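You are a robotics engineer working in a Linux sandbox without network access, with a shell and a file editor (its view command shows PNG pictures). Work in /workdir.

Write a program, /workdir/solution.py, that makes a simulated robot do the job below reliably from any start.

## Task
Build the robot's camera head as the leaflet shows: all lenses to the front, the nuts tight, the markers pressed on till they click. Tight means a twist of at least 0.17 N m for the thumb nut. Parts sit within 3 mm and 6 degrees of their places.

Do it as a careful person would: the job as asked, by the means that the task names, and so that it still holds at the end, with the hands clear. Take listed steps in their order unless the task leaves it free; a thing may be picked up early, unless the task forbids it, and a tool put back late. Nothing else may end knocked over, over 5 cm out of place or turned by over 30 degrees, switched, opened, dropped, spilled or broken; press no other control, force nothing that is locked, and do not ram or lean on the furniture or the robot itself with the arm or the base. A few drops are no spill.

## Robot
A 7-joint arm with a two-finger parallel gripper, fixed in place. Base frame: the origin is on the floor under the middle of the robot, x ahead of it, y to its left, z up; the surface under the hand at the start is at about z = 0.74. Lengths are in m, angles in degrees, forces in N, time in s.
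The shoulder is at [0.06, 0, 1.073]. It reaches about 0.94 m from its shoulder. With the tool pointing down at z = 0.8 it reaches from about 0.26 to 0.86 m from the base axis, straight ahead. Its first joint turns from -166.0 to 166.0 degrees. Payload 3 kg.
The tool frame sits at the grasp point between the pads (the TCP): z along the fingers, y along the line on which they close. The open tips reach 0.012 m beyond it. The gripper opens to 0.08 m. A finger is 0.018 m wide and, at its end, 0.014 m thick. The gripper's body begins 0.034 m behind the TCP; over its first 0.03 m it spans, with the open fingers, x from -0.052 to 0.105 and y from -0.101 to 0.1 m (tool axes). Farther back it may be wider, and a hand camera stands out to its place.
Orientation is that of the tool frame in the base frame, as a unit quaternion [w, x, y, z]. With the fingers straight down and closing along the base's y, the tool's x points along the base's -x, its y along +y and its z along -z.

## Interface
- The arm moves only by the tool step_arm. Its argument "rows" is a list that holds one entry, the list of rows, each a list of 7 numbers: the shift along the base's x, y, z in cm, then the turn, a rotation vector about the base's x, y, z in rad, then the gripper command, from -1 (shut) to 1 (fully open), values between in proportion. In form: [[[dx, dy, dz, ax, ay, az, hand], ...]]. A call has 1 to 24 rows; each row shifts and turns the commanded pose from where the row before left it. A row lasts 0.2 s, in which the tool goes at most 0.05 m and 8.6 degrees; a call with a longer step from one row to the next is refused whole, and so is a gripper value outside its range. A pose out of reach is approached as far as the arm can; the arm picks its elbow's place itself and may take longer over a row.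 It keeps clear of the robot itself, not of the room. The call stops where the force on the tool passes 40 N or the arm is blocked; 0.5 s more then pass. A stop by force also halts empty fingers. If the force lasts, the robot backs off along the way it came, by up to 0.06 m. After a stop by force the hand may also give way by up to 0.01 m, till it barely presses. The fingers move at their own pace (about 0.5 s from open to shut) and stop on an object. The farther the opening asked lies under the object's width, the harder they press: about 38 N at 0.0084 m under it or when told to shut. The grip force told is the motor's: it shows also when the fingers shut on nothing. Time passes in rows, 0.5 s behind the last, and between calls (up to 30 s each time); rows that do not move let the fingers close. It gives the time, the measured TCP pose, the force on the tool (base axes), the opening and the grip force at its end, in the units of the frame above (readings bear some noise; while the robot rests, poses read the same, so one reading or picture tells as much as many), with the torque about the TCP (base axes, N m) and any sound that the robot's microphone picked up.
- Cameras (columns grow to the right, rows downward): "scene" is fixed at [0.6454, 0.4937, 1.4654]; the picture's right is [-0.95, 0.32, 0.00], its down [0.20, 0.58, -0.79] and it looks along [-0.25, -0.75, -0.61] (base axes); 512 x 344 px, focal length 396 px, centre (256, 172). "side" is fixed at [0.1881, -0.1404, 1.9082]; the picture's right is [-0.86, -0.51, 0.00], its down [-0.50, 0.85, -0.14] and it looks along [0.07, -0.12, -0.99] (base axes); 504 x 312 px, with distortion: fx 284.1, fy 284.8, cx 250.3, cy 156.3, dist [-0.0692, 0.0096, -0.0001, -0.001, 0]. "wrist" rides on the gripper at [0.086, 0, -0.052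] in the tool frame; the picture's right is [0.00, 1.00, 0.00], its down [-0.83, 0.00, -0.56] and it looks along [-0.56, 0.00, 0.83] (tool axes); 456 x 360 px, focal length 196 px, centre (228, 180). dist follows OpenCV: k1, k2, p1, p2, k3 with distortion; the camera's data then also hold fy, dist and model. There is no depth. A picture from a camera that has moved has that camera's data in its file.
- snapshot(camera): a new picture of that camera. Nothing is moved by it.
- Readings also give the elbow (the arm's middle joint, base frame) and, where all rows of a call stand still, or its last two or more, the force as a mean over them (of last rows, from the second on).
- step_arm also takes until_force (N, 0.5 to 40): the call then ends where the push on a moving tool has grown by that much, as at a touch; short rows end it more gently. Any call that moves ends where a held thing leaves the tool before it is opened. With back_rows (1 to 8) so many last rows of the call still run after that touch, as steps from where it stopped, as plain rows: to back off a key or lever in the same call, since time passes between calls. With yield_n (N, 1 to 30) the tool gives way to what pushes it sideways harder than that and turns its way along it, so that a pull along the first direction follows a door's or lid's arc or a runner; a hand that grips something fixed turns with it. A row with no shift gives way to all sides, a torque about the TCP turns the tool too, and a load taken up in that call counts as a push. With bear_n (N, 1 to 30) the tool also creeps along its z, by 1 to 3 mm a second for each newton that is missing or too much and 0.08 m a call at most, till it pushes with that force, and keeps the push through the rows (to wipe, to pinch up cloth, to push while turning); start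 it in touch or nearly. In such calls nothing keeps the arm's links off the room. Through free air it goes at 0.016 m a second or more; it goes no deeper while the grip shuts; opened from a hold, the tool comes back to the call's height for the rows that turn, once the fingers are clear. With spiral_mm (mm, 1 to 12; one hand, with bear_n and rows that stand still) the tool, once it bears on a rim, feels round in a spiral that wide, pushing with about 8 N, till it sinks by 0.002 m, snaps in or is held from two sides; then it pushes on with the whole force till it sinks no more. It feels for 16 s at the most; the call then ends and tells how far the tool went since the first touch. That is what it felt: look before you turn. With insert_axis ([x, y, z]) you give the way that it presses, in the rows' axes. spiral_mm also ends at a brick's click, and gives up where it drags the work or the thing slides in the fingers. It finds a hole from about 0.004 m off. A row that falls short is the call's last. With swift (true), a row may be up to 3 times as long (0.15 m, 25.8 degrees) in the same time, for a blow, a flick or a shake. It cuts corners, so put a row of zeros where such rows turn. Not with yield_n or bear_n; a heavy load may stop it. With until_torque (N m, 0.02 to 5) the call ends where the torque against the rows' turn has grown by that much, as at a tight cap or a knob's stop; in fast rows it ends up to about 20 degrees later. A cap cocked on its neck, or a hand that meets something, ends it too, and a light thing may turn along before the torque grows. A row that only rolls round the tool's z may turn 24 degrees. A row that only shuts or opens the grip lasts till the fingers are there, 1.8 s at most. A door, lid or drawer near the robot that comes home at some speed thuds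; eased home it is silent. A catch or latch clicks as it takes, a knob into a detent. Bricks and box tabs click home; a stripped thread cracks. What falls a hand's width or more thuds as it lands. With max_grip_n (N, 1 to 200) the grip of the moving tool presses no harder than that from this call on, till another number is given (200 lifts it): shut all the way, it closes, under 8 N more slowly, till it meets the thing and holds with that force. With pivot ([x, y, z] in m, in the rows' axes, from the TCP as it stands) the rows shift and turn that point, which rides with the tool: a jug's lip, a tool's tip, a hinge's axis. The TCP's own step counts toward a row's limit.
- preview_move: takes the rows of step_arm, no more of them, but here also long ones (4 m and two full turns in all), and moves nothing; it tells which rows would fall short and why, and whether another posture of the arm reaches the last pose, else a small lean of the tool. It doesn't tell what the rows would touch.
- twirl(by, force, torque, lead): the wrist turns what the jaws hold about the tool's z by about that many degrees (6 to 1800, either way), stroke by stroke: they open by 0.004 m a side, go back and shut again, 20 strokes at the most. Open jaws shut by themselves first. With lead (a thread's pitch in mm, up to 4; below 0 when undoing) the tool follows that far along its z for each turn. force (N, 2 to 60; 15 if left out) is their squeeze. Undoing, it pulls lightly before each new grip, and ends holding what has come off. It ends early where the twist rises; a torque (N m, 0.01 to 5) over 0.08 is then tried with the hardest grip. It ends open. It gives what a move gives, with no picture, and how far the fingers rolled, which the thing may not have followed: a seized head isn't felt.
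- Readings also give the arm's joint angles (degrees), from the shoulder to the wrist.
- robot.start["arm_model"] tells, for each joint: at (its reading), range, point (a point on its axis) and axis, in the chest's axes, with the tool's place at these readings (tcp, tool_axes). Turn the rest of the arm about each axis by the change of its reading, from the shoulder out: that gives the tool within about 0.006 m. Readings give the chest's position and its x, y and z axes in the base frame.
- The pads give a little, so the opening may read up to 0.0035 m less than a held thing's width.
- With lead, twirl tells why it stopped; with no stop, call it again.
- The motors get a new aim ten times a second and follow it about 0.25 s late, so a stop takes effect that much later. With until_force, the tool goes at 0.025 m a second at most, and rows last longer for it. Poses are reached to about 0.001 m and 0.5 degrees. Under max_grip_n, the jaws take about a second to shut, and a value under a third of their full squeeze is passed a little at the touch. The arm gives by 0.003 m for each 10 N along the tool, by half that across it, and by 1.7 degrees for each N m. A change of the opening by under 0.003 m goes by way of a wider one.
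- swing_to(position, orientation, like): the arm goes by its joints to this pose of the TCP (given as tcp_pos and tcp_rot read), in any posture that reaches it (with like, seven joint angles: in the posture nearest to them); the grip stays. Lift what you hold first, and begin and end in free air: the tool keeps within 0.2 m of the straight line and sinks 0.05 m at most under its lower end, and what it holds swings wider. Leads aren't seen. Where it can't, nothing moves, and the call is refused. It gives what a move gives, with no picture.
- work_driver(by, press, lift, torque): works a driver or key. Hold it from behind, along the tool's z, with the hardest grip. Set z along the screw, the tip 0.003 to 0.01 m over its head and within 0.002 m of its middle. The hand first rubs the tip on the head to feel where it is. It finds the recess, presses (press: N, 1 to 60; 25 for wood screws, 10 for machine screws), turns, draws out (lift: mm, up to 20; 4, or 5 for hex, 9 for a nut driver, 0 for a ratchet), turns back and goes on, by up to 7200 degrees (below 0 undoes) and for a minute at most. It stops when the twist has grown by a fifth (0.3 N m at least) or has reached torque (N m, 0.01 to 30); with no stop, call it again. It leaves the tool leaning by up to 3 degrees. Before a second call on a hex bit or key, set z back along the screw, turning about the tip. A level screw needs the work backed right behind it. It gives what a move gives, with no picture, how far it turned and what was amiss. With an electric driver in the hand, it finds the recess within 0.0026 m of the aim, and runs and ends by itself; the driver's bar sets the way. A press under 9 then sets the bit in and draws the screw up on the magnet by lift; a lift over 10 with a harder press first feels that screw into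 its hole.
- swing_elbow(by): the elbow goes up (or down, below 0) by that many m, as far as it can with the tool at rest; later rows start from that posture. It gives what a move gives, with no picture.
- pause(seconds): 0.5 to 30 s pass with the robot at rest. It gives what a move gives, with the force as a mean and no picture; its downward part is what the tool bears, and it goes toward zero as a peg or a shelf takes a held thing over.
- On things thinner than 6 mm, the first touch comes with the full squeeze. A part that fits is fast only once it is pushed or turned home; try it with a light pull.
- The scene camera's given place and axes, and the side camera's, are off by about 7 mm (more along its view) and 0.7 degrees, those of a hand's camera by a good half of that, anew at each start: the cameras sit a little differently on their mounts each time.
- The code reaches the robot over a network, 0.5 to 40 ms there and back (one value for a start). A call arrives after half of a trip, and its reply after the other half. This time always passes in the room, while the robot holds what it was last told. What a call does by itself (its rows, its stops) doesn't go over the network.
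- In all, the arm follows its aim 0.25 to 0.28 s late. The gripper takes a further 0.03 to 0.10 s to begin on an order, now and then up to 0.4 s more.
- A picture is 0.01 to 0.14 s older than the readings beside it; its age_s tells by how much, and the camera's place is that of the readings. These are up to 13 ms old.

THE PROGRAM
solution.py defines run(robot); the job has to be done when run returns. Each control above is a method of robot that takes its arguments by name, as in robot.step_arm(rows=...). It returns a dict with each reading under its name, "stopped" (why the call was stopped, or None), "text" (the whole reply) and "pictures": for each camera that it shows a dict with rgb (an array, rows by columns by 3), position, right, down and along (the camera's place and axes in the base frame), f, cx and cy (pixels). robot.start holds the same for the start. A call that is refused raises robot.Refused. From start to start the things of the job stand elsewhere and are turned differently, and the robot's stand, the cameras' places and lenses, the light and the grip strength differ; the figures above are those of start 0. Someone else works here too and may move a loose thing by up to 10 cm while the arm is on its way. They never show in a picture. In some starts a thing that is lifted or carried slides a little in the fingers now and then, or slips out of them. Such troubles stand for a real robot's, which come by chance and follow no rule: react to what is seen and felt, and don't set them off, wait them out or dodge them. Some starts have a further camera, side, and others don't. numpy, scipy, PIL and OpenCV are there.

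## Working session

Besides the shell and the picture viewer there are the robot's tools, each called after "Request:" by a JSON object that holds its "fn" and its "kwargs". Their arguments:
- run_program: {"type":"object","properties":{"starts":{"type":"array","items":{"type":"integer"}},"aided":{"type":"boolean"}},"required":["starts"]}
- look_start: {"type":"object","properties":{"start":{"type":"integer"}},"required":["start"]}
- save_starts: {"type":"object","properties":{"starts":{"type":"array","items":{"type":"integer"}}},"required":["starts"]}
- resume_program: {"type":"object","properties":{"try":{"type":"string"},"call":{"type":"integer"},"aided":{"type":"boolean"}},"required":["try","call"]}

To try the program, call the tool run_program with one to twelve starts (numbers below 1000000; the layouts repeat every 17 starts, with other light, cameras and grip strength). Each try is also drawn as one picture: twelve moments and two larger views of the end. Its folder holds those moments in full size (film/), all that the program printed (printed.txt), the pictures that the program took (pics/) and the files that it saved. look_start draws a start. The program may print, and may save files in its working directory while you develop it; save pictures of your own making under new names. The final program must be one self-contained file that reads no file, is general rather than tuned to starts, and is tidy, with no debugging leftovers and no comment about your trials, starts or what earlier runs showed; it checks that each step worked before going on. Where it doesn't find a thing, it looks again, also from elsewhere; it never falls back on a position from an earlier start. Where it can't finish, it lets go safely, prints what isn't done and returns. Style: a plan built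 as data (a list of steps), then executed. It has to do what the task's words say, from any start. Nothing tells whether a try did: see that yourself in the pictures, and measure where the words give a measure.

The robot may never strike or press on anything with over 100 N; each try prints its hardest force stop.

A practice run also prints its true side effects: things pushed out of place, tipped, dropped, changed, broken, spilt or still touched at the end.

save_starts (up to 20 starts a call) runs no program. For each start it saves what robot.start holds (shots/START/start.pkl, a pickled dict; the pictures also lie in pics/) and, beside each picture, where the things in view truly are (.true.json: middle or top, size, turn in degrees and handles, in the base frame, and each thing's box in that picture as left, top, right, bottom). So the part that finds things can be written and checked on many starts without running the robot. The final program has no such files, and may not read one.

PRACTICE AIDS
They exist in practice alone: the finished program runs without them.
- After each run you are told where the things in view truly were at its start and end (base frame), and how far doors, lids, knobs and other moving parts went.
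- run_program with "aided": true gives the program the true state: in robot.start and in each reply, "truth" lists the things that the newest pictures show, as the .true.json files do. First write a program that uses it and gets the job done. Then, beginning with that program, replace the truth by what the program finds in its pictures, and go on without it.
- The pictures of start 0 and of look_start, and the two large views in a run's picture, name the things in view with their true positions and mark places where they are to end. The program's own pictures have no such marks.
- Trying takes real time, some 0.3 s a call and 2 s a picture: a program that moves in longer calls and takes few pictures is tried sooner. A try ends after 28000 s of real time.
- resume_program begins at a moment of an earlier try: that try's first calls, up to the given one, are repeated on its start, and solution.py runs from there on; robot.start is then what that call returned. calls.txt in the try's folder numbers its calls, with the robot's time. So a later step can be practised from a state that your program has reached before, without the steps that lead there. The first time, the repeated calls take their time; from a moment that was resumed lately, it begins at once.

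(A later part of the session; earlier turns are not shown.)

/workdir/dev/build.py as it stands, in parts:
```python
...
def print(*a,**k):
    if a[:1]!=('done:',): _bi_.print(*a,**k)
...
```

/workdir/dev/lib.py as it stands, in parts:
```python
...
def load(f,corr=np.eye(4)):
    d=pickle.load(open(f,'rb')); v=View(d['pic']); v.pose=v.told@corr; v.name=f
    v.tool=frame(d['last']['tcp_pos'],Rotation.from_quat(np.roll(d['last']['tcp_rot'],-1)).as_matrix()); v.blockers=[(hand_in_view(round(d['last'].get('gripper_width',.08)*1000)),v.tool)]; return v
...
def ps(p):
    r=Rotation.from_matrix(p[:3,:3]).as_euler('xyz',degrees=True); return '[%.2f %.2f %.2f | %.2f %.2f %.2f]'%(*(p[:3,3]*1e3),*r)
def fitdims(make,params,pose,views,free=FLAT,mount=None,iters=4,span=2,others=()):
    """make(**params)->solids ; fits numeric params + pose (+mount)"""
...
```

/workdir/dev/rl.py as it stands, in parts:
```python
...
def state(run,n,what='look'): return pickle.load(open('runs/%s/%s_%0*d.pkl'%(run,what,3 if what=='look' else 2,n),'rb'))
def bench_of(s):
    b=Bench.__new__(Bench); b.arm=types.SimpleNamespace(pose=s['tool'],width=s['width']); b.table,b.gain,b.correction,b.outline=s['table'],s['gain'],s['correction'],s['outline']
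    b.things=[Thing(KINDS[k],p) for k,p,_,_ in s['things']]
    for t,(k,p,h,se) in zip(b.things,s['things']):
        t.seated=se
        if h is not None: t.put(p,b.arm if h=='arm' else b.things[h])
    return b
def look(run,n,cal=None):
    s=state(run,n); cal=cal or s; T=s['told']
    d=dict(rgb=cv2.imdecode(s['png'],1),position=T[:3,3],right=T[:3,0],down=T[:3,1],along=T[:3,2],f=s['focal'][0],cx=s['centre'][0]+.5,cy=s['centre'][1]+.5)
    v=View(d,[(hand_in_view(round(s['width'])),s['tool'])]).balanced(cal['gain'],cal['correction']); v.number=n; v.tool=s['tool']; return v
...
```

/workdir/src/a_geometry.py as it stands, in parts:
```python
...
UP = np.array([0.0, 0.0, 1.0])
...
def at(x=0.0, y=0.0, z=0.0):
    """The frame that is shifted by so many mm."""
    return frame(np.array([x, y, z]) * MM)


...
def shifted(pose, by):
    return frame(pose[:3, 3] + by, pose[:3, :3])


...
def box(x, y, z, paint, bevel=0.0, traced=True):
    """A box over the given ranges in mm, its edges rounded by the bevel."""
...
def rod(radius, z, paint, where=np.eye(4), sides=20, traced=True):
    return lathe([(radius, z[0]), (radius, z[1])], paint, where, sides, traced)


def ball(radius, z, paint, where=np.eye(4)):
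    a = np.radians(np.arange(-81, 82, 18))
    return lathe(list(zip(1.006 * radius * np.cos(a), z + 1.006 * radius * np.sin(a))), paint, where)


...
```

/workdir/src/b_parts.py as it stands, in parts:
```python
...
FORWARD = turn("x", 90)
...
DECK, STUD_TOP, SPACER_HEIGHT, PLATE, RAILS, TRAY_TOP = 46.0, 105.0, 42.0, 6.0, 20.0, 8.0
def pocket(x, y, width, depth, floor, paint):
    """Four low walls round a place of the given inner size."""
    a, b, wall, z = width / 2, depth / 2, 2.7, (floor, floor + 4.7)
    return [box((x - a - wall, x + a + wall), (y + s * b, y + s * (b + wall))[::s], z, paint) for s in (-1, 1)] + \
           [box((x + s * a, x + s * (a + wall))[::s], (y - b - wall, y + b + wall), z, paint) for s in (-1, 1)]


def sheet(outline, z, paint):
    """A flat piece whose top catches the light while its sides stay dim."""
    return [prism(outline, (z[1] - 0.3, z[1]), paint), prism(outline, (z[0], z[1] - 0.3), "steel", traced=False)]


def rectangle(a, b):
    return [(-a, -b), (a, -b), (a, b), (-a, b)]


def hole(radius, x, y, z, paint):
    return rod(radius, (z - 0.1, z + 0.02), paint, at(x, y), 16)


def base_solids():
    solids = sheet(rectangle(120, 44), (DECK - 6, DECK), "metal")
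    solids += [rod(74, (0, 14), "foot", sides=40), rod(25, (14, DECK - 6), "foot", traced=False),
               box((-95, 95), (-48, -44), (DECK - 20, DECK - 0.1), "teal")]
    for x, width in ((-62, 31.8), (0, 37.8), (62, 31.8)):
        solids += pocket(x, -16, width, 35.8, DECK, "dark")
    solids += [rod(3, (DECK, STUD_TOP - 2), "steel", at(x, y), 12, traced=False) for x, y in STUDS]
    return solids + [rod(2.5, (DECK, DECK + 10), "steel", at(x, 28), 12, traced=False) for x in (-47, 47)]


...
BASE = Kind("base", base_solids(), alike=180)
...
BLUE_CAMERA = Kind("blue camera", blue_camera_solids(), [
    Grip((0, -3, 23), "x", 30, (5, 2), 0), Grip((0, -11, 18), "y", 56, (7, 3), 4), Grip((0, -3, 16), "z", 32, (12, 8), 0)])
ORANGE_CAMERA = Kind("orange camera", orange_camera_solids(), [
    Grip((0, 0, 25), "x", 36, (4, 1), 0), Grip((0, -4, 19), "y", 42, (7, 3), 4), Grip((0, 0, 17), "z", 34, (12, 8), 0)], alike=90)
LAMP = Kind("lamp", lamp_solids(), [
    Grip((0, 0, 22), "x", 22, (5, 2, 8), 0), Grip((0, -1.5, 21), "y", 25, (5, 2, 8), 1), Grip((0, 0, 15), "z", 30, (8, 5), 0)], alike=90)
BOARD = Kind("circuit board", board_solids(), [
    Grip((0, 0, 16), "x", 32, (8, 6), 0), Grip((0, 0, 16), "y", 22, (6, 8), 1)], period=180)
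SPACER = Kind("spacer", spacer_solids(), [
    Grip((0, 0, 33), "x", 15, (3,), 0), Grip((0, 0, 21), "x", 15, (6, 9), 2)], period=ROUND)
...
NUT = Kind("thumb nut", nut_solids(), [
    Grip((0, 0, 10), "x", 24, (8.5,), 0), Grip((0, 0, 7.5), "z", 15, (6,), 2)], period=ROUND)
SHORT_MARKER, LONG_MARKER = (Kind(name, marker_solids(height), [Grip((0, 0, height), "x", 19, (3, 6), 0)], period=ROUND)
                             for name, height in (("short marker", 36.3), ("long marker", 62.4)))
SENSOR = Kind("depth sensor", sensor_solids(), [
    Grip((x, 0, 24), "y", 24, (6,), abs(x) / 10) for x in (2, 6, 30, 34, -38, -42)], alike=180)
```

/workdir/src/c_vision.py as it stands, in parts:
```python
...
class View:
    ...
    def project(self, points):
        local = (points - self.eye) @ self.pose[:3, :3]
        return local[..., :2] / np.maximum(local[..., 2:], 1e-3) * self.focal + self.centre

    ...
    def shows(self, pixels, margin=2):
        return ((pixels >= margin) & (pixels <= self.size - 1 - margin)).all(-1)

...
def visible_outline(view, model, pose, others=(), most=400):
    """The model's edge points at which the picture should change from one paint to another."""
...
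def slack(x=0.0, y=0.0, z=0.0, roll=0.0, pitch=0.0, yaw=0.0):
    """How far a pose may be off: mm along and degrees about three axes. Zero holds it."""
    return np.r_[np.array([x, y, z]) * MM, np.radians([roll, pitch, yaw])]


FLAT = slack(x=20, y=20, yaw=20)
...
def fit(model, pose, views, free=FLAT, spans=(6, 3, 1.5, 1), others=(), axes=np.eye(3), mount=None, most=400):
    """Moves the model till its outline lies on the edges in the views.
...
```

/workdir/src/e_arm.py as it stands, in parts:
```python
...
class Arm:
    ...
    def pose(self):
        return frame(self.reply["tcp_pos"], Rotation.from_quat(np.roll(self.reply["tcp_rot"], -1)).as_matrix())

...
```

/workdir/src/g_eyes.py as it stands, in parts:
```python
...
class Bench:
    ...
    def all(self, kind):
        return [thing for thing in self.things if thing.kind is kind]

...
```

```bash
cd /workdir && python - <<'E'
def sub(f,a,b):
    s=open(f).read(); assert s.count(a)==1,(f,a,s.count(a)); open(f,'w').write(s.replace(a,b))
f='src/b_parts.py'
sub(f,'sheet(rectangle(120, 44), (DECK - 6, DECK), "metal")','sheet(rectangle(119.6, 44.55), (DECK - 6, DECK), "metal")')
sub(f,'rod(74, (0, 14), "foot", sides=40), rod(25, (14, DECK - 6)','rod(73.65, (0, 14.9), "foot", sides=40), rod(25, (14.9, DECK - 6)')
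sub(f,'box((-95, 95), (-48, -44), (DECK - 20, DECK - 0.1), "teal")','box((-94.7, 94.7), (-47.85, -44.55), (29.2, DECK - 0.1), "teal")')
sub(f,'((-62, 31.8), (0, 37.8), (62, 31.8))','((-62, 32.2), (0, 38.2), (62, 32.2))')
sub(f,'width, 35.8, DECK','width, 36.2, DECK')
sub(f,'depth / 2, 2.7, (floor, floor + 4.7)','depth / 2, 2.3, (floor, floor + 4.8)')
E
cat > dev/m4.py <<'E'
exec(open('dev/rl.py').read())
RUN={'020_start1':18,'020_start2':16,'020_start3':16,'020_start6':16}; CAL={}
for R,n0 in RUN.items():
    S=state(R,20); base=bench_of(S).all(BASE)[0].pose.copy()
    V=[look(R,n,S) for n in range(1,n0+1)]; V=[v for v in V if len(visible_outline(v,BASE.model,base).points)>30]
    f=fit(BASE.model,base,V,slack(20,20,10,yaw=10),(3,2,1.5,1,1),mount=slack(4,4,4,.6,.6,.6)); z=f.pose[2,3]; p=f.pose; p[2,3]=.74
    g=fit(BASE.model,p,V,FLAT,(2,1.5,1,1),mount=slack(4,4,4,.6,.6,.6)); CAL[R]=dict(gain=S['gain'],correction=g.correction)
    print(R,'z %.2f (%.2f)'%(z*1e3,f.spread[2]*1e3),'%.2f'%f.support,ps(f.correction),ps(g.correction))
pickle.dump(CAL,open('dev/cal.pkl','wb'))
E
python dev/m4.py
```

```text
020_start1 z 740.20 (0.11) 0.92 [3.05 -1.44 1.90 | -0.16 0.15 0.25] [3.06 -1.58 2.06 | -0.17 0.15 0.25]
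020_start2 z 740.12 (0.13) 0.91 [3.38 4.43 4.53 | 0.14 -0.05 0.03] [3.36 4.34 4.64 | 0.13 -0.05 0.03]
020_start3 z 740.57 (0.13) 0.87 [-0.21 -5.13 -3.78 | 0.41 0.25 -0.50] [-0.23 -5.43 -3.29 | 0.38 0.26 -0.50]
020_start6 z 740.20 (0.13) 0.89 [2.86 -0.87 5.16 | 0.09 -0.06 0.29] [2.86 -1.02 5.36 | 0.07 -0.06 0.29]
```

```bash
cd /workdir && cat > dev/m5.py <<'E'
exec(open('dev/rl.py').read())
CAL=pickle.load(open('dev/cal.pkl','rb'))
def gather(R,kind,dist=.26):
    """for each thing of this kind: views while it stood loose"""
    N=len(glob.glob('runs/%s/look_*'%R)); out={}
    for n in range(20,N+1):
        s=state(R,n); b=bench_of(s); v=None
        for i,t in enumerate(b.things):
            if t.kind is kind and not t.seated and t.host is not b.arm and np.linalg.norm(t.middle-s['told'][:3,3])<dist:
                v=v or look(R,n,CAL[R]); p=shifted(t.pose,(.74-s['table'])*UP)
                if v.shows(v.project(t.middle)) :
                    v.blockers=v.blockers[:1]+[(o.kind.model,o.pose) for o in b.things if o.host is b.arm]
                    out.setdefault(i,[None,[]]); out[i][0]=p; out[i][1].append(v)
    return [(p,V) for p,V in out.values() if len(V)>1]
def go(kind,mk,par,free=FLAT,runs=('020_start1','020_start3'),most=2):
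    for R in runs:
        for p,V in gather(R,kind)[:most]:
            print(kind.name,[v.number for v in V],end=' '); fitdims(mk,par,p,V,free,iters=4)
E
cat > /tmp/a.py <<'E'
exec(open('dev/m5.py').read())
go(ORANGE_CAMERA,lambda a,b,h,bev:[box((-a,a),(-b,b),(0,h),'orange',2.5),rod(11,(17,24+bev),'dark',at(z=19)@FORWARD)],dict(a=18,b=17,h=34,bev=1))
go(BLUE_CAMERA,lambda a,b,h,lz,lr,le:[box((-a,a),(-b,b),(0,h),'blue',2),rod(9,(17,22),'dark',at(z=lz)@FORWARD),rod(lr,(22,le),'dark',at(z=lz)@FORWARD)],dict(a=15,b=17,h=32,lz=18,lr=11,le=39))
go(LAMP,lambda a,b,h,lz,lr:[box((-a,a),(-b,b),(0,h),'yellow',2),rod(lr,(11,14),'metal',at(z=lz)@FORWARD)],dict(a=11,b=11,h=30,lz=18.8,lr=9))
go(SPACER,lambda r,h,hr:[rod(r,(0,h),'red'),hole(hr,0,0,h,'bore')],dict(r=7.5,h=42,hr=3.6),slack(9,9))
go(NUT,lambda r,h,z0,hr:[rod(r,(z0,h),'brass'),rod(7,(0,z0),'brass'),hole(hr,0,0,h,'bore')],dict(r=12.2,h=15,z0=5.5,hr=3),slack(9,9),most=4)
go(SENSOR,lambda a,b,h:[box((-a,a),(-b,b),(0,h),'dark',3)],dict(a=55,b=12,h=27))
go(BOARD,lambda a,b,t,sa,sb,sh,cx,cw,hx,hr:[box((-a,a),(-b,b),(0,t),'green')]+sheet(rectangle(sa,sb),(3,sh),'metal')+[box((k*cx-cw,k*cx+cw),(-cw,cw),(3,6),'dark') for k in (-1,1)]+[hole(hr,k*hx,0,t,'table') for k in (-1,1)],dict(a=55,b=13,t=3,sa=16,sb=11,sh=22,cx=29,cw=7,hx=47,hr=3))
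for k,h in ((SHORT_MARKER,36.3),(LONG_MARKER,62.4)): go(k,lambda r,s,st,br,h:[rod(r,(0,s),'dark'),rod(st,(s,h-8),'dark',sides=12),ball(br,h,'ball')],dict(r=7.4,s=17.2,st=2.9,br=9.5,h=h),slack(9,9))
E
python /tmp/a.py 2>&1 | cut -c1-250
```

```text
orange camera [20, 21, 24, 25, 26] a=17.77(0.03) b=16.52(0.05) h=34.53(0.04) bev=0.70(0.10) | pose [622.49 325.41 740.00 | 0.00 0.00 42.03] support 0.87 rms 0.26
orange camera [22, 23, 24] a=17.98(0.04) b=16.56(0.10) h=34.35(0.10) bev=0.47(0.13) | pose [424.08 656.73 740.00 | 0.00 0.00 -70.89] support 0.68 rms 0.28
blue camera [20, 21] a=14.67(0.14) b=17.00(0.05) h=32.54(0.15) lz=18.41(0.14) lr=10.72(0.06) le=38.75(0.13) | pose [539.42 248.30 740.00 | 0.00 0.00 -68.97] support 0.67 rms 0.23
blue camera [22, 23, 24, 26, 27, 28, 29, 30] a=14.89(0.03) b=16.85(0.05) h=32.41(0.05) lz=18.42(0.07) lr=10.53(0.05) le=38.76(0.08) | pose [575.30 153.24 740.00 | 0.00 0.00 -64.14] support 0.87 rms 0.25
blue camera [27, 28] a=14.41(0.17) b=17.09(0.05) h=32.78(0.17) lz=18.55(0.17) lr=10.52(0.07) le=38.50(0.14) | pose [293.92 611.35 740.00 | 0.00 0.00 -106.17] support 0.75 rms 0.26
lamp [62, 63, 95, 96, 97] a=11.06(0.03) b=10.85(0.03) h=30.17(0.05) lz=18.68(0.06) lr=9.17(0.04) | pose [384.24 -353.73 740.00 | 0.00 0.00 -175.66] support 0.81 rms 0.29
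lamp [95, 96, 97, 100, 101, 102] a=10.86(0.03) b=11.04(0.03) h=30.43(0.05) lz=19.09(0.06) lr=9.17(0.04) | pose [366.56 -432.30 740.00 | 0.00 0.00 -111.25] support 0.84 rms 0.28
spacer [20, 21, 27, 28, 29, 30, 31, 32, 34, 40, 45, 46] r=7.32(0.02) h=42.45(0.05) hr=3.51(0.03) | pose [508.64 142.23 740.00 | 0.00 0.00 14.90] support 0.77 rms 0.27
spacer [20, 21, 37, 38] r=7.26(0.04) h=42.50(0.09) hr=3.37(0.11) | pose [499.02 356.83 740.00 | 0.00 0.00 17.69] support 0.91 rms 0.21
spacer [22, 23, 24, 35, 36] r=7.03(0.03) h=42.64(0.05) hr=3.01(0.08) | pose [477.20 578.28 740.00 | 0.00 0.00 -0.79] support 0.95 rms 0.23
spacer [22, 23, 24, 35, 36] r=6.98(0.06) h=42.18(0.19) hr=2.96(0.19) | pose [476.88 705.65 740.00 | 0.00 0.00 -41.17] support 0.89 rms 0.14
thumb nut [52, 57, 58, 59, 66, 67] r=12.35(0.06) h=15.28(0.06) z0=5.65(0.11) hr=3.18(0.07) | pose [426.84 -126.66 740.00 | 0.00 0.00 0.43] support 0.89 rms 0.30
thumb nut [54, 58, 62, 63, 70, 71] r=12.50(0.06) h=15.11(0.07) z0=5.58(0.11) hr=3.27(0.12) | pose [493.00 -350.44 740.00 | 0.00 0.00 -0.73] support 0.84 rms 0.32
thumb nut [58, 59] r=11.96(0.10) h=16.43(0.16) z0=6.63(0.28) hr=3.20(0.10) | pose [415.90 -215.18 740.00 | 0.00 0.00 1.97] support 0.84 rms 0.24
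thumb nut [58, 59, 62, 63] r=12.35(0.05) h=15.33(0.07) z0=5.84(0.12) hr=3.23(0.08) | pose [420.48 -291.70 740.00 | 0.00 0.00 7.44] support 0.85 rms 0.28
thumb nut [20, 21, 37, 38] r=12.36(0.08) h=15.15(0.17) z0=6.51(0.24) hr=2.56(0.17) | pose [533.80 210.20 740.00 | 0.00 0.00 0.54] support 0.89 rms 0.24
thumb nut [20, 38] r=13.20(0.19) h=13.79(0.45) z0=6.32(0.30) hr=1.28(10.00) | pose [566.44 162.37 740.00 | 0.00 0.00 -0.34] support 0.93 rms 0.26
thumb nut [20, 21, 38] r=12.46(0.07) h=15.47(0.19) z0=6.87(0.20) hr=2.80(0.12) | pose [459.18 158.71 740.00 | 0.00 0.00 3.26] support 0.88 rms 0.26
depth sensor [70, 90, 91, 92] a=54.61(0.06) b=11.61(0.03) h=26.36(0.09) | pose [569.33 -497.10 740.00 | 0.00 0.00 -23.55] support 0.80 rms 0.32
depth sensor [20, 29, 30, 37] a=54.70(0.21) b=11.74(0.03) h=26.64(0.16) | pose [595.45 260.51 740.00 | 0.00 0.00 -34.36] support 0.95 rms 0.21
circuit board [33, 34] a=55.04(0.12) b=12.74(0.08) t=2.96(0.15) sa=15.99(0.09) sb=11.01(0.08) sh=22.08(0.08) cx=29.44(0.14) cw=6.67(0.09) hx=46.57(0.19) hr=2.71(0.13) | pose [333.20 205.94 740.00 | 0.00 0.00 118.63] support 0.79 rms 0.22
circuit board [27, 28, 31, 32] a=54.35(0.07) b=12.31(0.03) t=3.98(0.07) sa=15.90(0.06) sb=10.96(0.06) sh=22.75(0.04) cx=29.39(0.10) cw=6.67(0.08) hx=47.08(0.19) hr=3.22(0.13) | pose [183.01 649.42 740.00 | 0.00 0.00 -177.56] support 0.77 rms 0.29
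short marker [20, 30, 33, 34, 49, 68, 69, 74, 75] r=7.29(0.03) s=17.16(0.10) st=2.89(0.08) br=9.53(0.05) h=36.34(0.07) | pose [405.95 206.73 748.00 | 0.00 0.00 91.19] support 0.71 rms 0.24
short marker [30, 31, 32, 33, 34, 45, 47, 48, 51, 52, 68, 69, 73, 74, 75, 78, 79] r=7.25(0.03) s=17.26(0.10) st=2.80(0.08) br=9.58(0.04) h=36.43(0.07) | pose [405.96 160.73 748.00 | 0.00 0.00 88.77] support 0.60 rms 0.26
short marker [33, 34, 38, 41, 42, 43] r=6.95(0.06) s=17.33(0.19) st=2.54(0.17) br=9.47(0.07) h=36.52(0.11) | pose [318.28 420.19 748.00 | 0.00 0.00 139.67] support 0.64 rms 0.22
short marker [41, 42, 43] r=7.14(0.07) s=16.66(0.35) st=2.35(0.29) br=9.56(0.11) h=36.19(0.18) | pose [283.23 450.24 748.00 | 0.00 0.00 139.67] support 0.58 rms 0.18
long marker [20, 33, 49, 50, 74, 75, 78, 79, 82, 83, 86, 87] r=7.32(0.03) s=17.07(0.09) st=2.83(0.02) br=9.55(0.03) h=62.36(0.05) | pose [406.02 252.68 748.00 | 0.00 0.00 90.96] support 0.70 rms 0.30
long marker [20, 33, 37, 49, 50, 74, 75, 78, 79, 82, 83] r=7.40(0.03) s=16.71(0.15) st=2.86(0.02) br=9.48(0.01) h=62.25(0.02) | pose [406.05 298.65 748.00 | 0.00 0.00 87.60] support 0.71 rms 0.27
long marker [27, 39, 40] r=7.22(0.05) s=17.18(0.26) st=2.78(0.06) br=9.35(0.03) h=62.64(0.05) | pose [248.39 479.78 748.00 | 0.00 0.00 139.67] support 0.38 rms 0.27
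long marker [27, 39, 40] r=7.26(0.04) s=17.08(0.17) st=2.83(0.02) br=9.49(0.02) h=62.71(0.03) | pose [213.23 509.54 748.00 | 0.00 0.00 139.67] support 0.66 rms 0.24
```

```bash
cd /workdir && wc -l src/*.py dev/*.py && cat src/a_geometry.py src/b_parts.py
```

```text
Marker: reply has 'heard: snap' (<=8N, last 1mm); ball grip pivots if pressed on pin top at 25N -> seat gently first. Thing.put must re-orthonormalise. pics/ of runs<=019 lost in restart; trace now stores pictures in look_NNN.pkl
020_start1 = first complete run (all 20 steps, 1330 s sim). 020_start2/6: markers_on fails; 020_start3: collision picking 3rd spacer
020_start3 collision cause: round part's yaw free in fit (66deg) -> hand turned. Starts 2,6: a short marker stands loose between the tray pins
   184 src/a_geometry.py
   162 src/b_parts.py
   224 src/c_vision.py
   125 src/d_search.py
   157 src/e_arm.py
   185 src/f_bench.py
   138 src/g_eyes.py
   340 src/h_job.py
    40 dev/build.py
    15 dev/cal1.py
    16 dev/cal2.py
     5 dev/dbg.py
     9 dev/ds.py
    16 dev/e1.py
    30 dev/e2.py
    37 dev/e3.py
    25 dev/e4.py
    39 dev/e5.py
   175 dev/e_arm_old.py
     8 dev/kin.py
     8 dev/leaf.py
    61 dev/lib.py
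    16 dev/m1.py
    34 dev/m2.py
    12 dev/m3.py
     9 dev/m4.py
    18 dev/m5.py
    26 dev/rl.py
     9 dev/show.py
    15 dev/t1.py
    23 dev/t10.py
    14 dev/t11.py
    25 dev/t12.py
    12 dev/t13.py
    10 dev/t14.py
    23 dev/t15.py
    10 dev/t2.py
    11 dev/t3.py
    28 dev/t4.py
    13 dev/t5.py
    25 dev/t6.py
     9 dev/t7.py
    19 dev/t8.py
    14 dev/t9.py
    16 dev/tools.py
    65 dev/trace.py
     8 dev/u1.py
    18 dev/x1.py
    50 dev/xlib.py
  2531 total
import functools
import itertools
import re
from collections import namedtuple

import cv2
import numpy as np
from scipy.spatial import ConvexHull, cKDTree
from scipy.spatial.transform import Rotation

MM = 0.001
UP = np.array([0.0, 0.0, 1.0])


# ---------------------------------------------------------------- frames

def frame(position=(0, 0, 0), rotation=np.eye(3)):
    pose = np.eye(4)
    pose[:3, :3], pose[:3, 3] = rotation, position
    return pose


def turn(axis, degrees):
    """The frame that is turned about its x, y or z axis."""
    c, s = np.cos(np.radians(degrees)), np.sin(np.radians(degrees))
    i, j = {"x": (1, 2), "y": (2, 0), "z": (0, 1)}[axis]
    pose = np.eye(4)
    pose[i, i], pose[i, j], pose[j, i], pose[j, j] = c, -s, s, c
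    return pose


def at(x=0.0, y=0.0, z=0.0):
    """The frame that is shifted by so many mm."""
    return frame(np.array([x, y, z]) * MM)


def twist(six):
    """The frame that is shifted by the first three numbers and turned by the last three."""
    return frame(six[:3], cv2.Rodrigues(np.array(six[3:], float))[0])


def inverse(pose):
    return frame(-pose[:3, :3].T @ pose[:3, 3], pose[:3, :3].T)


def apply(pose, points):
    return points @ pose[:3, :3].T + pose[:3, 3]


def shifted(pose, by):
    return frame(pose[:3, 3] + by, pose[:3, :3])


def rotation_between(a, b):
    """The rotation vector, in base axes, that turns frame a into frame b."""
    return Rotation.from_matrix(b[:3, :3] @ a[:3, :3].T).as_rotvec()


def unit(v):
    return v / np.maximum(np.linalg.norm(v, axis=-1, keepdims=True), 1e-12)


def angle_between(a, b):
    return np.degrees(np.arccos(np.clip(unit(a) @ unit(b), -1, 1)))


def heading(pose):
    return np.degrees(np.arctan2(pose[1, 0], pose[0, 0]))


def wrap(degrees):
    return (degrees + 180) % 360 - 180


# ---------------------------------------------------------------- shapes

Solid = namedtuple("Solid", "points paint traced")


def box(x, y, z, paint, bevel=0.0, traced=True):
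    """A box over the given ranges in mm, its edges rounded by the bevel."""
    low, high = np.array([x, y, z], float).T
    signs = np.array(list(itertools.product((-1, 1), repeat=3)))
    core = (low + high) / 2 + signs * ((high - low) / 2 - bevel)
    outward = unit(np.array(list(itertools.product((0, 1), repeat=3))[1:], float))
    points = core[:, None] + bevel * signs[:, None] * outward
    return Solid(np.unique(points.reshape(-1, 3), axis=0) * MM, paint, traced)


def lathe(profile, paint, where=np.eye(4), sides=20, traced=True):
    """A solid of revolution from (radius, height) pairs in mm."""
    a = np.arange(sides) * 2 * np.pi / sides
    mean = 2 / (1 + np.cos(np.pi / sides))
    points = [(mean * r * np.cos(t), mean * r * np.sin(t), z) for r, z in profile for t in a]
    return Solid(apply(where, np.array(points) * MM), paint, traced)


def rod(radius, z, paint, where=np.eye(4), sides=20, traced=True):
    return lathe([(radius, z[0]), (radius, z[1])], paint, where, sides, traced)


def ball(radius, z, paint, where=np.eye(4)):
    a = np.radians(np.arange(-81, 82, 18))
    return lathe(list(zip(1.006 * radius * np.cos(a), z + 1.006 * radius * np.sin(a))), paint, where)


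def prism(outline, z, paint, traced=True):
    return Solid(np.array([(x, y, h) for x, y in outline for h in z]) * MM, paint, traced)


def moved(solids, pose):
    return [solid._replace(points=apply(pose, solid.points)) for solid in solids]


def skin(solids, pitch):
    """Points all over the solids, about a pitch apart."""
    patches = []
    for solid in solids:
        for a, b, c in solid.points[ConvexHull(solid.points).simplices]:
            n = int(np.ceil(np.linalg.norm([a - b, b - c, c - a], axis=1).max() / pitch))
            i, j = np.triu_indices(n + 1)
            patches.append(a + np.outer(j, b - a) / n + np.outer(i, c - b) / n)
    points = np.vstack([solid.points for solid in solids] + patches)
    return points[np.unique((points / pitch).round(), axis=0, return_index=True)[1]]


class Model:
    """A thing made of painted convex solids."""

    def __init__(self, solids, spacing=1.5 * MM):
        self.solids = solids
        planes, self.first, edges = [], [], []
        for index, solid in enumerate(solids):
            hull = ConvexHull(solid.points)
            self.first.append(sum(map(len, planes)))
            planes.append(np.unique(hull.equations.round(7) + 0.0, axis=0))
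            if solid.traced:
                edges += self._edges(hull, index, spacing)
        self.planes = np.vstack(planes)
        self.paints = np.array([PAINT[s.paint] for s in solids])
        self.corners = np.vstack([s.points for s in solids])
        self.middle = (self.corners.min(0) + self.corners.max(0)) / 2
        self.radius = np.linalg.norm(self.corners - self.middle, axis=1).max()
        self.edges = np.array(edges).reshape(-1, 14)

    @staticmethod
    def _edges(hull, index, spacing):
        """Rows of point, direction, the normals of both faces, length and solid."""
        rows = []
        for face, (corners, neighbours) in enumerate(zip(hull.simplices, hull.neighbors)):
            for k, other in enumerate(neighbours):
                n, m = hull.equations[face, :3], hull.equations[other, :3]
                if other > face and n @ m < 0.99999:
                    a, b = hull.points[np.delete(corners, k)]
                    length = np.linalg.norm(b - a)
                    count = max(1, round(length / spacing))
                    rows += [(*(a + (b - a) * (i + 0.5) / count), *((b - a) / length), *n, *m,
                              length / count, index) for i in range(count)]
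        return rows

    def cast(self, origin, rays):
        """How far each ray runs till it meets the model, and the solid that it meets."""
        reach, which = np.full(len(rays), np.inf), np.zeros(len(rays), int)
        offset = self.middle - origin
        near = np.flatnonzero(offset @ offset - (rays @ offset) ** 2 < self.radius ** 2)
        if len(near):
            slope = (self.planes[:, :3] @ rays[near].T).astype(np.float32)
            slope[slope == 0] = 1e-12
            run = (-(self.planes[:, :3] @ origin + self.planes[:, 3])).astype(np.float32)[:, None] / slope
            enter = np.maximum.reduceat(np.where(slope < 0, run, -np.inf), self.first)
            leave = np.minimum.reduceat(np.where(slope > 0, run, np.inf), self.first)
            enter[(enter > leave) | (enter < 0)] = np.inf
            reach[near], which[near] = enter.min(0), enter.argmin(0)
        return reach, which

    def outline(self, eye):
        """The edge samples that bound a solid as seen from the eye, with the way out of it."""
        sight = eye - self.edges[:, :3]
        a, b = (sight * self.edges[:, 6:9]).sum(1), (sight * self.edges[:, 9:12]).sum(1)
        rows = self.edges[a * b < 0]
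        outward = unit(np.cross(rows[:, 3:6], eye - rows[:, :3]))
        outward *= np.sign((outward * (rows[:, 6:9] + rows[:, 9:12])).sum(1))[:, None]
        return rows[:, :3], rows[:, 3:6], outward, rows[:, 12], rows[:, 13].astype(int)



# ---------------------------------------------------------------- the parts
# Sizes in mm. Each part's origin lies under the middle of its body, and its front faces -y.

COLOURS = {
    "table": (108, 128, 111), "metal": (175, 175, 172), "white": (220, 220, 212), "ball": (165, 165, 165),
    "dark": (42, 42, 42), "foot": (64, 64, 65), "steel": (92, 93, 90), "teal": (42, 84, 90),
    "blue": (56, 85, 150), "orange": (205, 110, 56), "red": (115, 42, 30), "yellow": (165, 136, 44),
    "brass": (148, 112, 38), "bore": (48, 20, 12), "green": (58, 102, 70), "hand": (140, 142, 142),
}
PAINT = {name: index for index, name in enumerate(COLOURS)}
FORWARD = turn("x", 90)
STUDS = [(-108, -32), (-108, 32), (108, -32), (108, 32)]
TRAY_PINS = [(x, y) for x in (-69, -23, 23, 69) for y in (-24, 24)]
DECK, STUD_TOP, SPACER_HEIGHT, PLATE, RAILS, TRAY_TOP = 46.0, 105.0, 42.0, 6.0, 20.0, 8.0


def pocket(x, y, width, depth, floor, paint):
    """Four low walls round a place of the given inner size."""
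    a, b, wall, z = width / 2, depth / 2, 2.3, (floor, floor + 4.8)
    return [box((x - a - wall, x + a + wall), (y + s * b, y + s * (b + wall))[::s], z, paint) for s in (-1, 1)] + \
           [box((x + s * a, x + s * (a + wall))[::s], (y - b - wall, y + b + wall), z, paint) for s in (-1, 1)]


def sheet(outline, z, paint):
    """A flat piece whose top catches the light while its sides stay dim."""
    return [prism(outline, (z[1] - 0.3, z[1]), paint), prism(outline, (z[0], z[1] - 0.3), "steel", traced=False)]


def rectangle(a, b):
    return [(-a, -b), (a, -b), (a, b), (-a, b)]


def hole(radius, x, y, z, paint):
    return rod(radius, (z - 0.1, z + 0.02), paint, at(x, y), 16)


def base_solids():
    solids = sheet(rectangle(119.6, 44.55), (DECK - 6, DECK), "metal")
    solids += [rod(73.65, (0, 14.9), "foot", sides=40), rod(25, (14.9, DECK - 6), "foot", traced=False),
               box((-94.7, 94.7), (-47.85, -44.55), (29.2, DECK - 0.1), "teal")]
    for x, width in ((-62, 32.2), (0, 38.2), (62, 32.2)):
        solids += pocket(x, -16, width, 36.2, DECK, "dark")
    solids += [rod(3, (DECK, STUD_TOP - 2), "steel", at(x, y), 12, traced=False) for x, y in STUDS]
    return solids + [rod(2.5, (DECK, DECK + 10), "steel", at(x, 28), 12, traced=False) for x in (-47, 47)]


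def top_plate_solids():
    solids = sheet(rectangle(90, 27), (0, PLATE), "metal")
    for s in (-1, 1):
        end = [(s * x, k * y) for x, y in ((78, 27), (94, 44), (120, 44)) for k in (-1, 1)]
        solids += sheet(end, (0, PLATE), "metal") + pocket(s * 84, 0, 23.7, 23.7, PLATE, "dark")
    solids += pocket(0, -11, 111.7, 25.7, PLATE, "teal")
    return solids + [rod(3, (PLATE, PLATE + 10), "steel", at(x, 18), 12, traced=False) for x in (-54, -18, 18, 54)]


def stand_solids():
    rails = [box((x - 5, x + 5), (-41, 41), (4, RAILS), "metal", traced=False) for x in (-60, 60)]
    return rails + [box((-72, 72), (-45, 45), (0, 4), "metal", traced=False)]


def tray_solids():
    pins = [rod(3, (TRAY_TOP, TRAY_TOP + 10), "steel", at(x, y), 12, traced=False) for x, y in TRAY_PINS]
    return sheet(rectangle(91.5, 44.3), (0, TRAY_TOP), "white") + pins


def leaflet_solids():
    prop = [(x, y, z) for x in (-210, 210) for y, z in ((10, 0), (170, 0), (140, 235))]
    face = moved([box((-210, 210), (0, 297), (-2, 0), "white")], turn("x", 60))
    return face + [Solid(np.array(prop) * MM, "steel", False)]


def board_solids():
    chips = [box((x - 7, x + 7), (-7, 7), (3, 6), "dark") for x in (-29, 29)]
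    holes = [hole(3, x, 0, 3, "table") for x in (-47, 47)]
    heat_sink = sheet(rectangle(16, 11), (3, 22), "metal")
    return [box((-55, 55), (-13, 13), (0, 3), "green")] + heat_sink + chips + holes


def blue_camera_solids():
    axis = at(z=18) @ FORWARD
    return [box((-15, 15), (-17, 17), (0, 32), "blue", 1.5), rod(9, (17, 22), "dark", axis), rod(11, (22, 39), "dark", axis)]


def orange_camera_solids():
    return [box((-18, 18), (-17, 17), (0, 34), "orange", 2.5), rod(11, (17, 25), "dark", at(z=19.3) @ FORWARD)]


def lamp_solids():
    return [box((-11, 11), (-11, 11), (0, 30), "yellow", 1), rod(9, (11, 14), "metal", at(z=18.8) @ FORWARD)]


def spacer_solids():
    return [rod(7.5, (0, SPACER_HEIGHT), "red"), hole(3.6, 0, 0, SPACER_HEIGHT, "bore")]


def nut_solids():
    return [rod(12.2, (5.5, 15), "brass"), rod(7, (0, 5.5), "brass"), hole(3, 0, 0, 15, "bore")]


def sensor_solids():
    lenses = [rod(r, (12.1, 12.2), "dark", at(x, 0, 15.3) @ FORWARD) for x, r in ((-36.5, 5.1), (8.2, 3.4), (36.5, 5.1))]
    return [box((-55, 55), (-12, 12), (0, 27), "dark", 3), box((-51, 51), (-12.1, -12), (8, 23), "steel", traced=False)] + lenses


def marker_solids(height):
    return [rod(7.4, (0, 17.2), "dark"), rod(2.9, (17.2, height - 8), "dark", sides=12), ball(9.5, height, "ball")]


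@functools.cache
def hand_in_view(opening):
    """The fingers and the palm's edge as the hand's camera sees them, in tool axes."""
    half = opening / 2
    sections = [(9, 0, 14, 12), (9, 0, 17, -6), (10.5, 4, 26, -28), (10.5, 4, 26, -36)]
    fingers = [Solid(np.array([(k * x, s * (half + y), z) for x, *ys, z in sections for k in (-1, 1) for y in ys]) * MM,
                     "hand", False) for s in (-1, 1)]
    return Model(fingers + [box((-21, 21), (-100, 100), (-50, -35), "hand", traced=False)])


# A grip closes along an axis through a middle; the grasp point stays one of the depths short of that middle.
Grip = namedtuple("Grip", "middle axis width depths cost")


class Kind:
    """A sort of thing: its shape and how it may be gripped.

    After a turn by the period it is the same; after a turn by alike only a close look tells the difference."""

    def __init__(self, name, solids, grips=(), period=360, alike=360, pitch=3.0):
        self.name, self.grips, self.period = name, grips, period
        self.model = Model(solids, pitch / 2 * MM)
        self.skin = skin(solids, pitch * MM)
        self.round = period < 90
        self.turns = [turn("z", angle) for angle in range(0, 360, period)]
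        self.lookalikes = [turn("z", angle) for angle in range(0, 360, alike)]


ROUND = 15
BASE = Kind("base", base_solids(), alike=180)
STAND = Kind("stand", stand_solids(), period=180)
PLATE_ON_STAND = Kind("top plate", moved(top_plate_solids(), at(z=RAILS)) + stand_solids(), alike=180)
TRAY = Kind("tray", tray_solids(), period=180)
LEAFLET = Kind("leaflet", leaflet_solids(), pitch=10.0)
BLUE_CAMERA = Kind("blue camera", blue_camera_solids(), [
    Grip((0, -3, 23), "x", 30, (5, 2), 0), Grip((0, -11, 18), "y", 56, (7, 3), 4), Grip((0, -3, 16), "z", 32, (12, 8), 0)])
ORANGE_CAMERA = Kind("orange camera", orange_camera_solids(), [
    Grip((0, 0, 25), "x", 36, (4, 1), 0), Grip((0, -4, 19), "y", 42, (7, 3), 4), Grip((0, 0, 17), "z", 34, (12, 8), 0)], alike=90)
LAMP = Kind("lamp", lamp_solids(), [
    Grip((0, 0, 22), "x", 22, (5, 2, 8), 0), Grip((0, -1.5, 21), "y", 25, (5, 2, 8), 1), Grip((0, 0, 15), "z", 30, (8, 5), 0)], alike=90)
BOARD = Kind("circuit board", board_solids(), [
    Grip((0, 0, 16), "x", 32, (8, 6), 0), Grip((0, 0, 16), "y", 22, (6, 8), 1)], period=180)
SPACER = Kind("spacer", spacer_solids(), [
    Grip((0, 0, 33), "x", 15, (3,), 0), Grip((0, 0, 21), "x", 15, (6, 9), 2)], period=ROUND)
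TOP_PLATE = Kind("top plate", top_plate_solids(), [
    Grip((x, 0, 3), "y", 54, (5, 10.5), abs(x) / 6) for x in (0, -20, 20, -40, 40)], alike=180)
NUT = Kind("thumb nut", nut_solids(), [
    Grip((0, 0, 10), "x", 24, (8.5,), 0), Grip((0, 0, 7.5), "z", 15, (6,), 2)], period=ROUND)
SHORT_MARKER, LONG_MARKER = (Kind(name, marker_solids(height), [Grip((0, 0, height), "x", 19, (3, 6), 0)], period=ROUND)
                             for name, height in (("short marker", 36.3), ("long marker", 62.4)))
SENSOR = Kind("depth sensor", sensor_solids(), [
    Grip((x, 0, 24), "y", 24, (6,), abs(x) / 10) for x in (2, 6, 30, 34, -38, -42)], alike=180)
```

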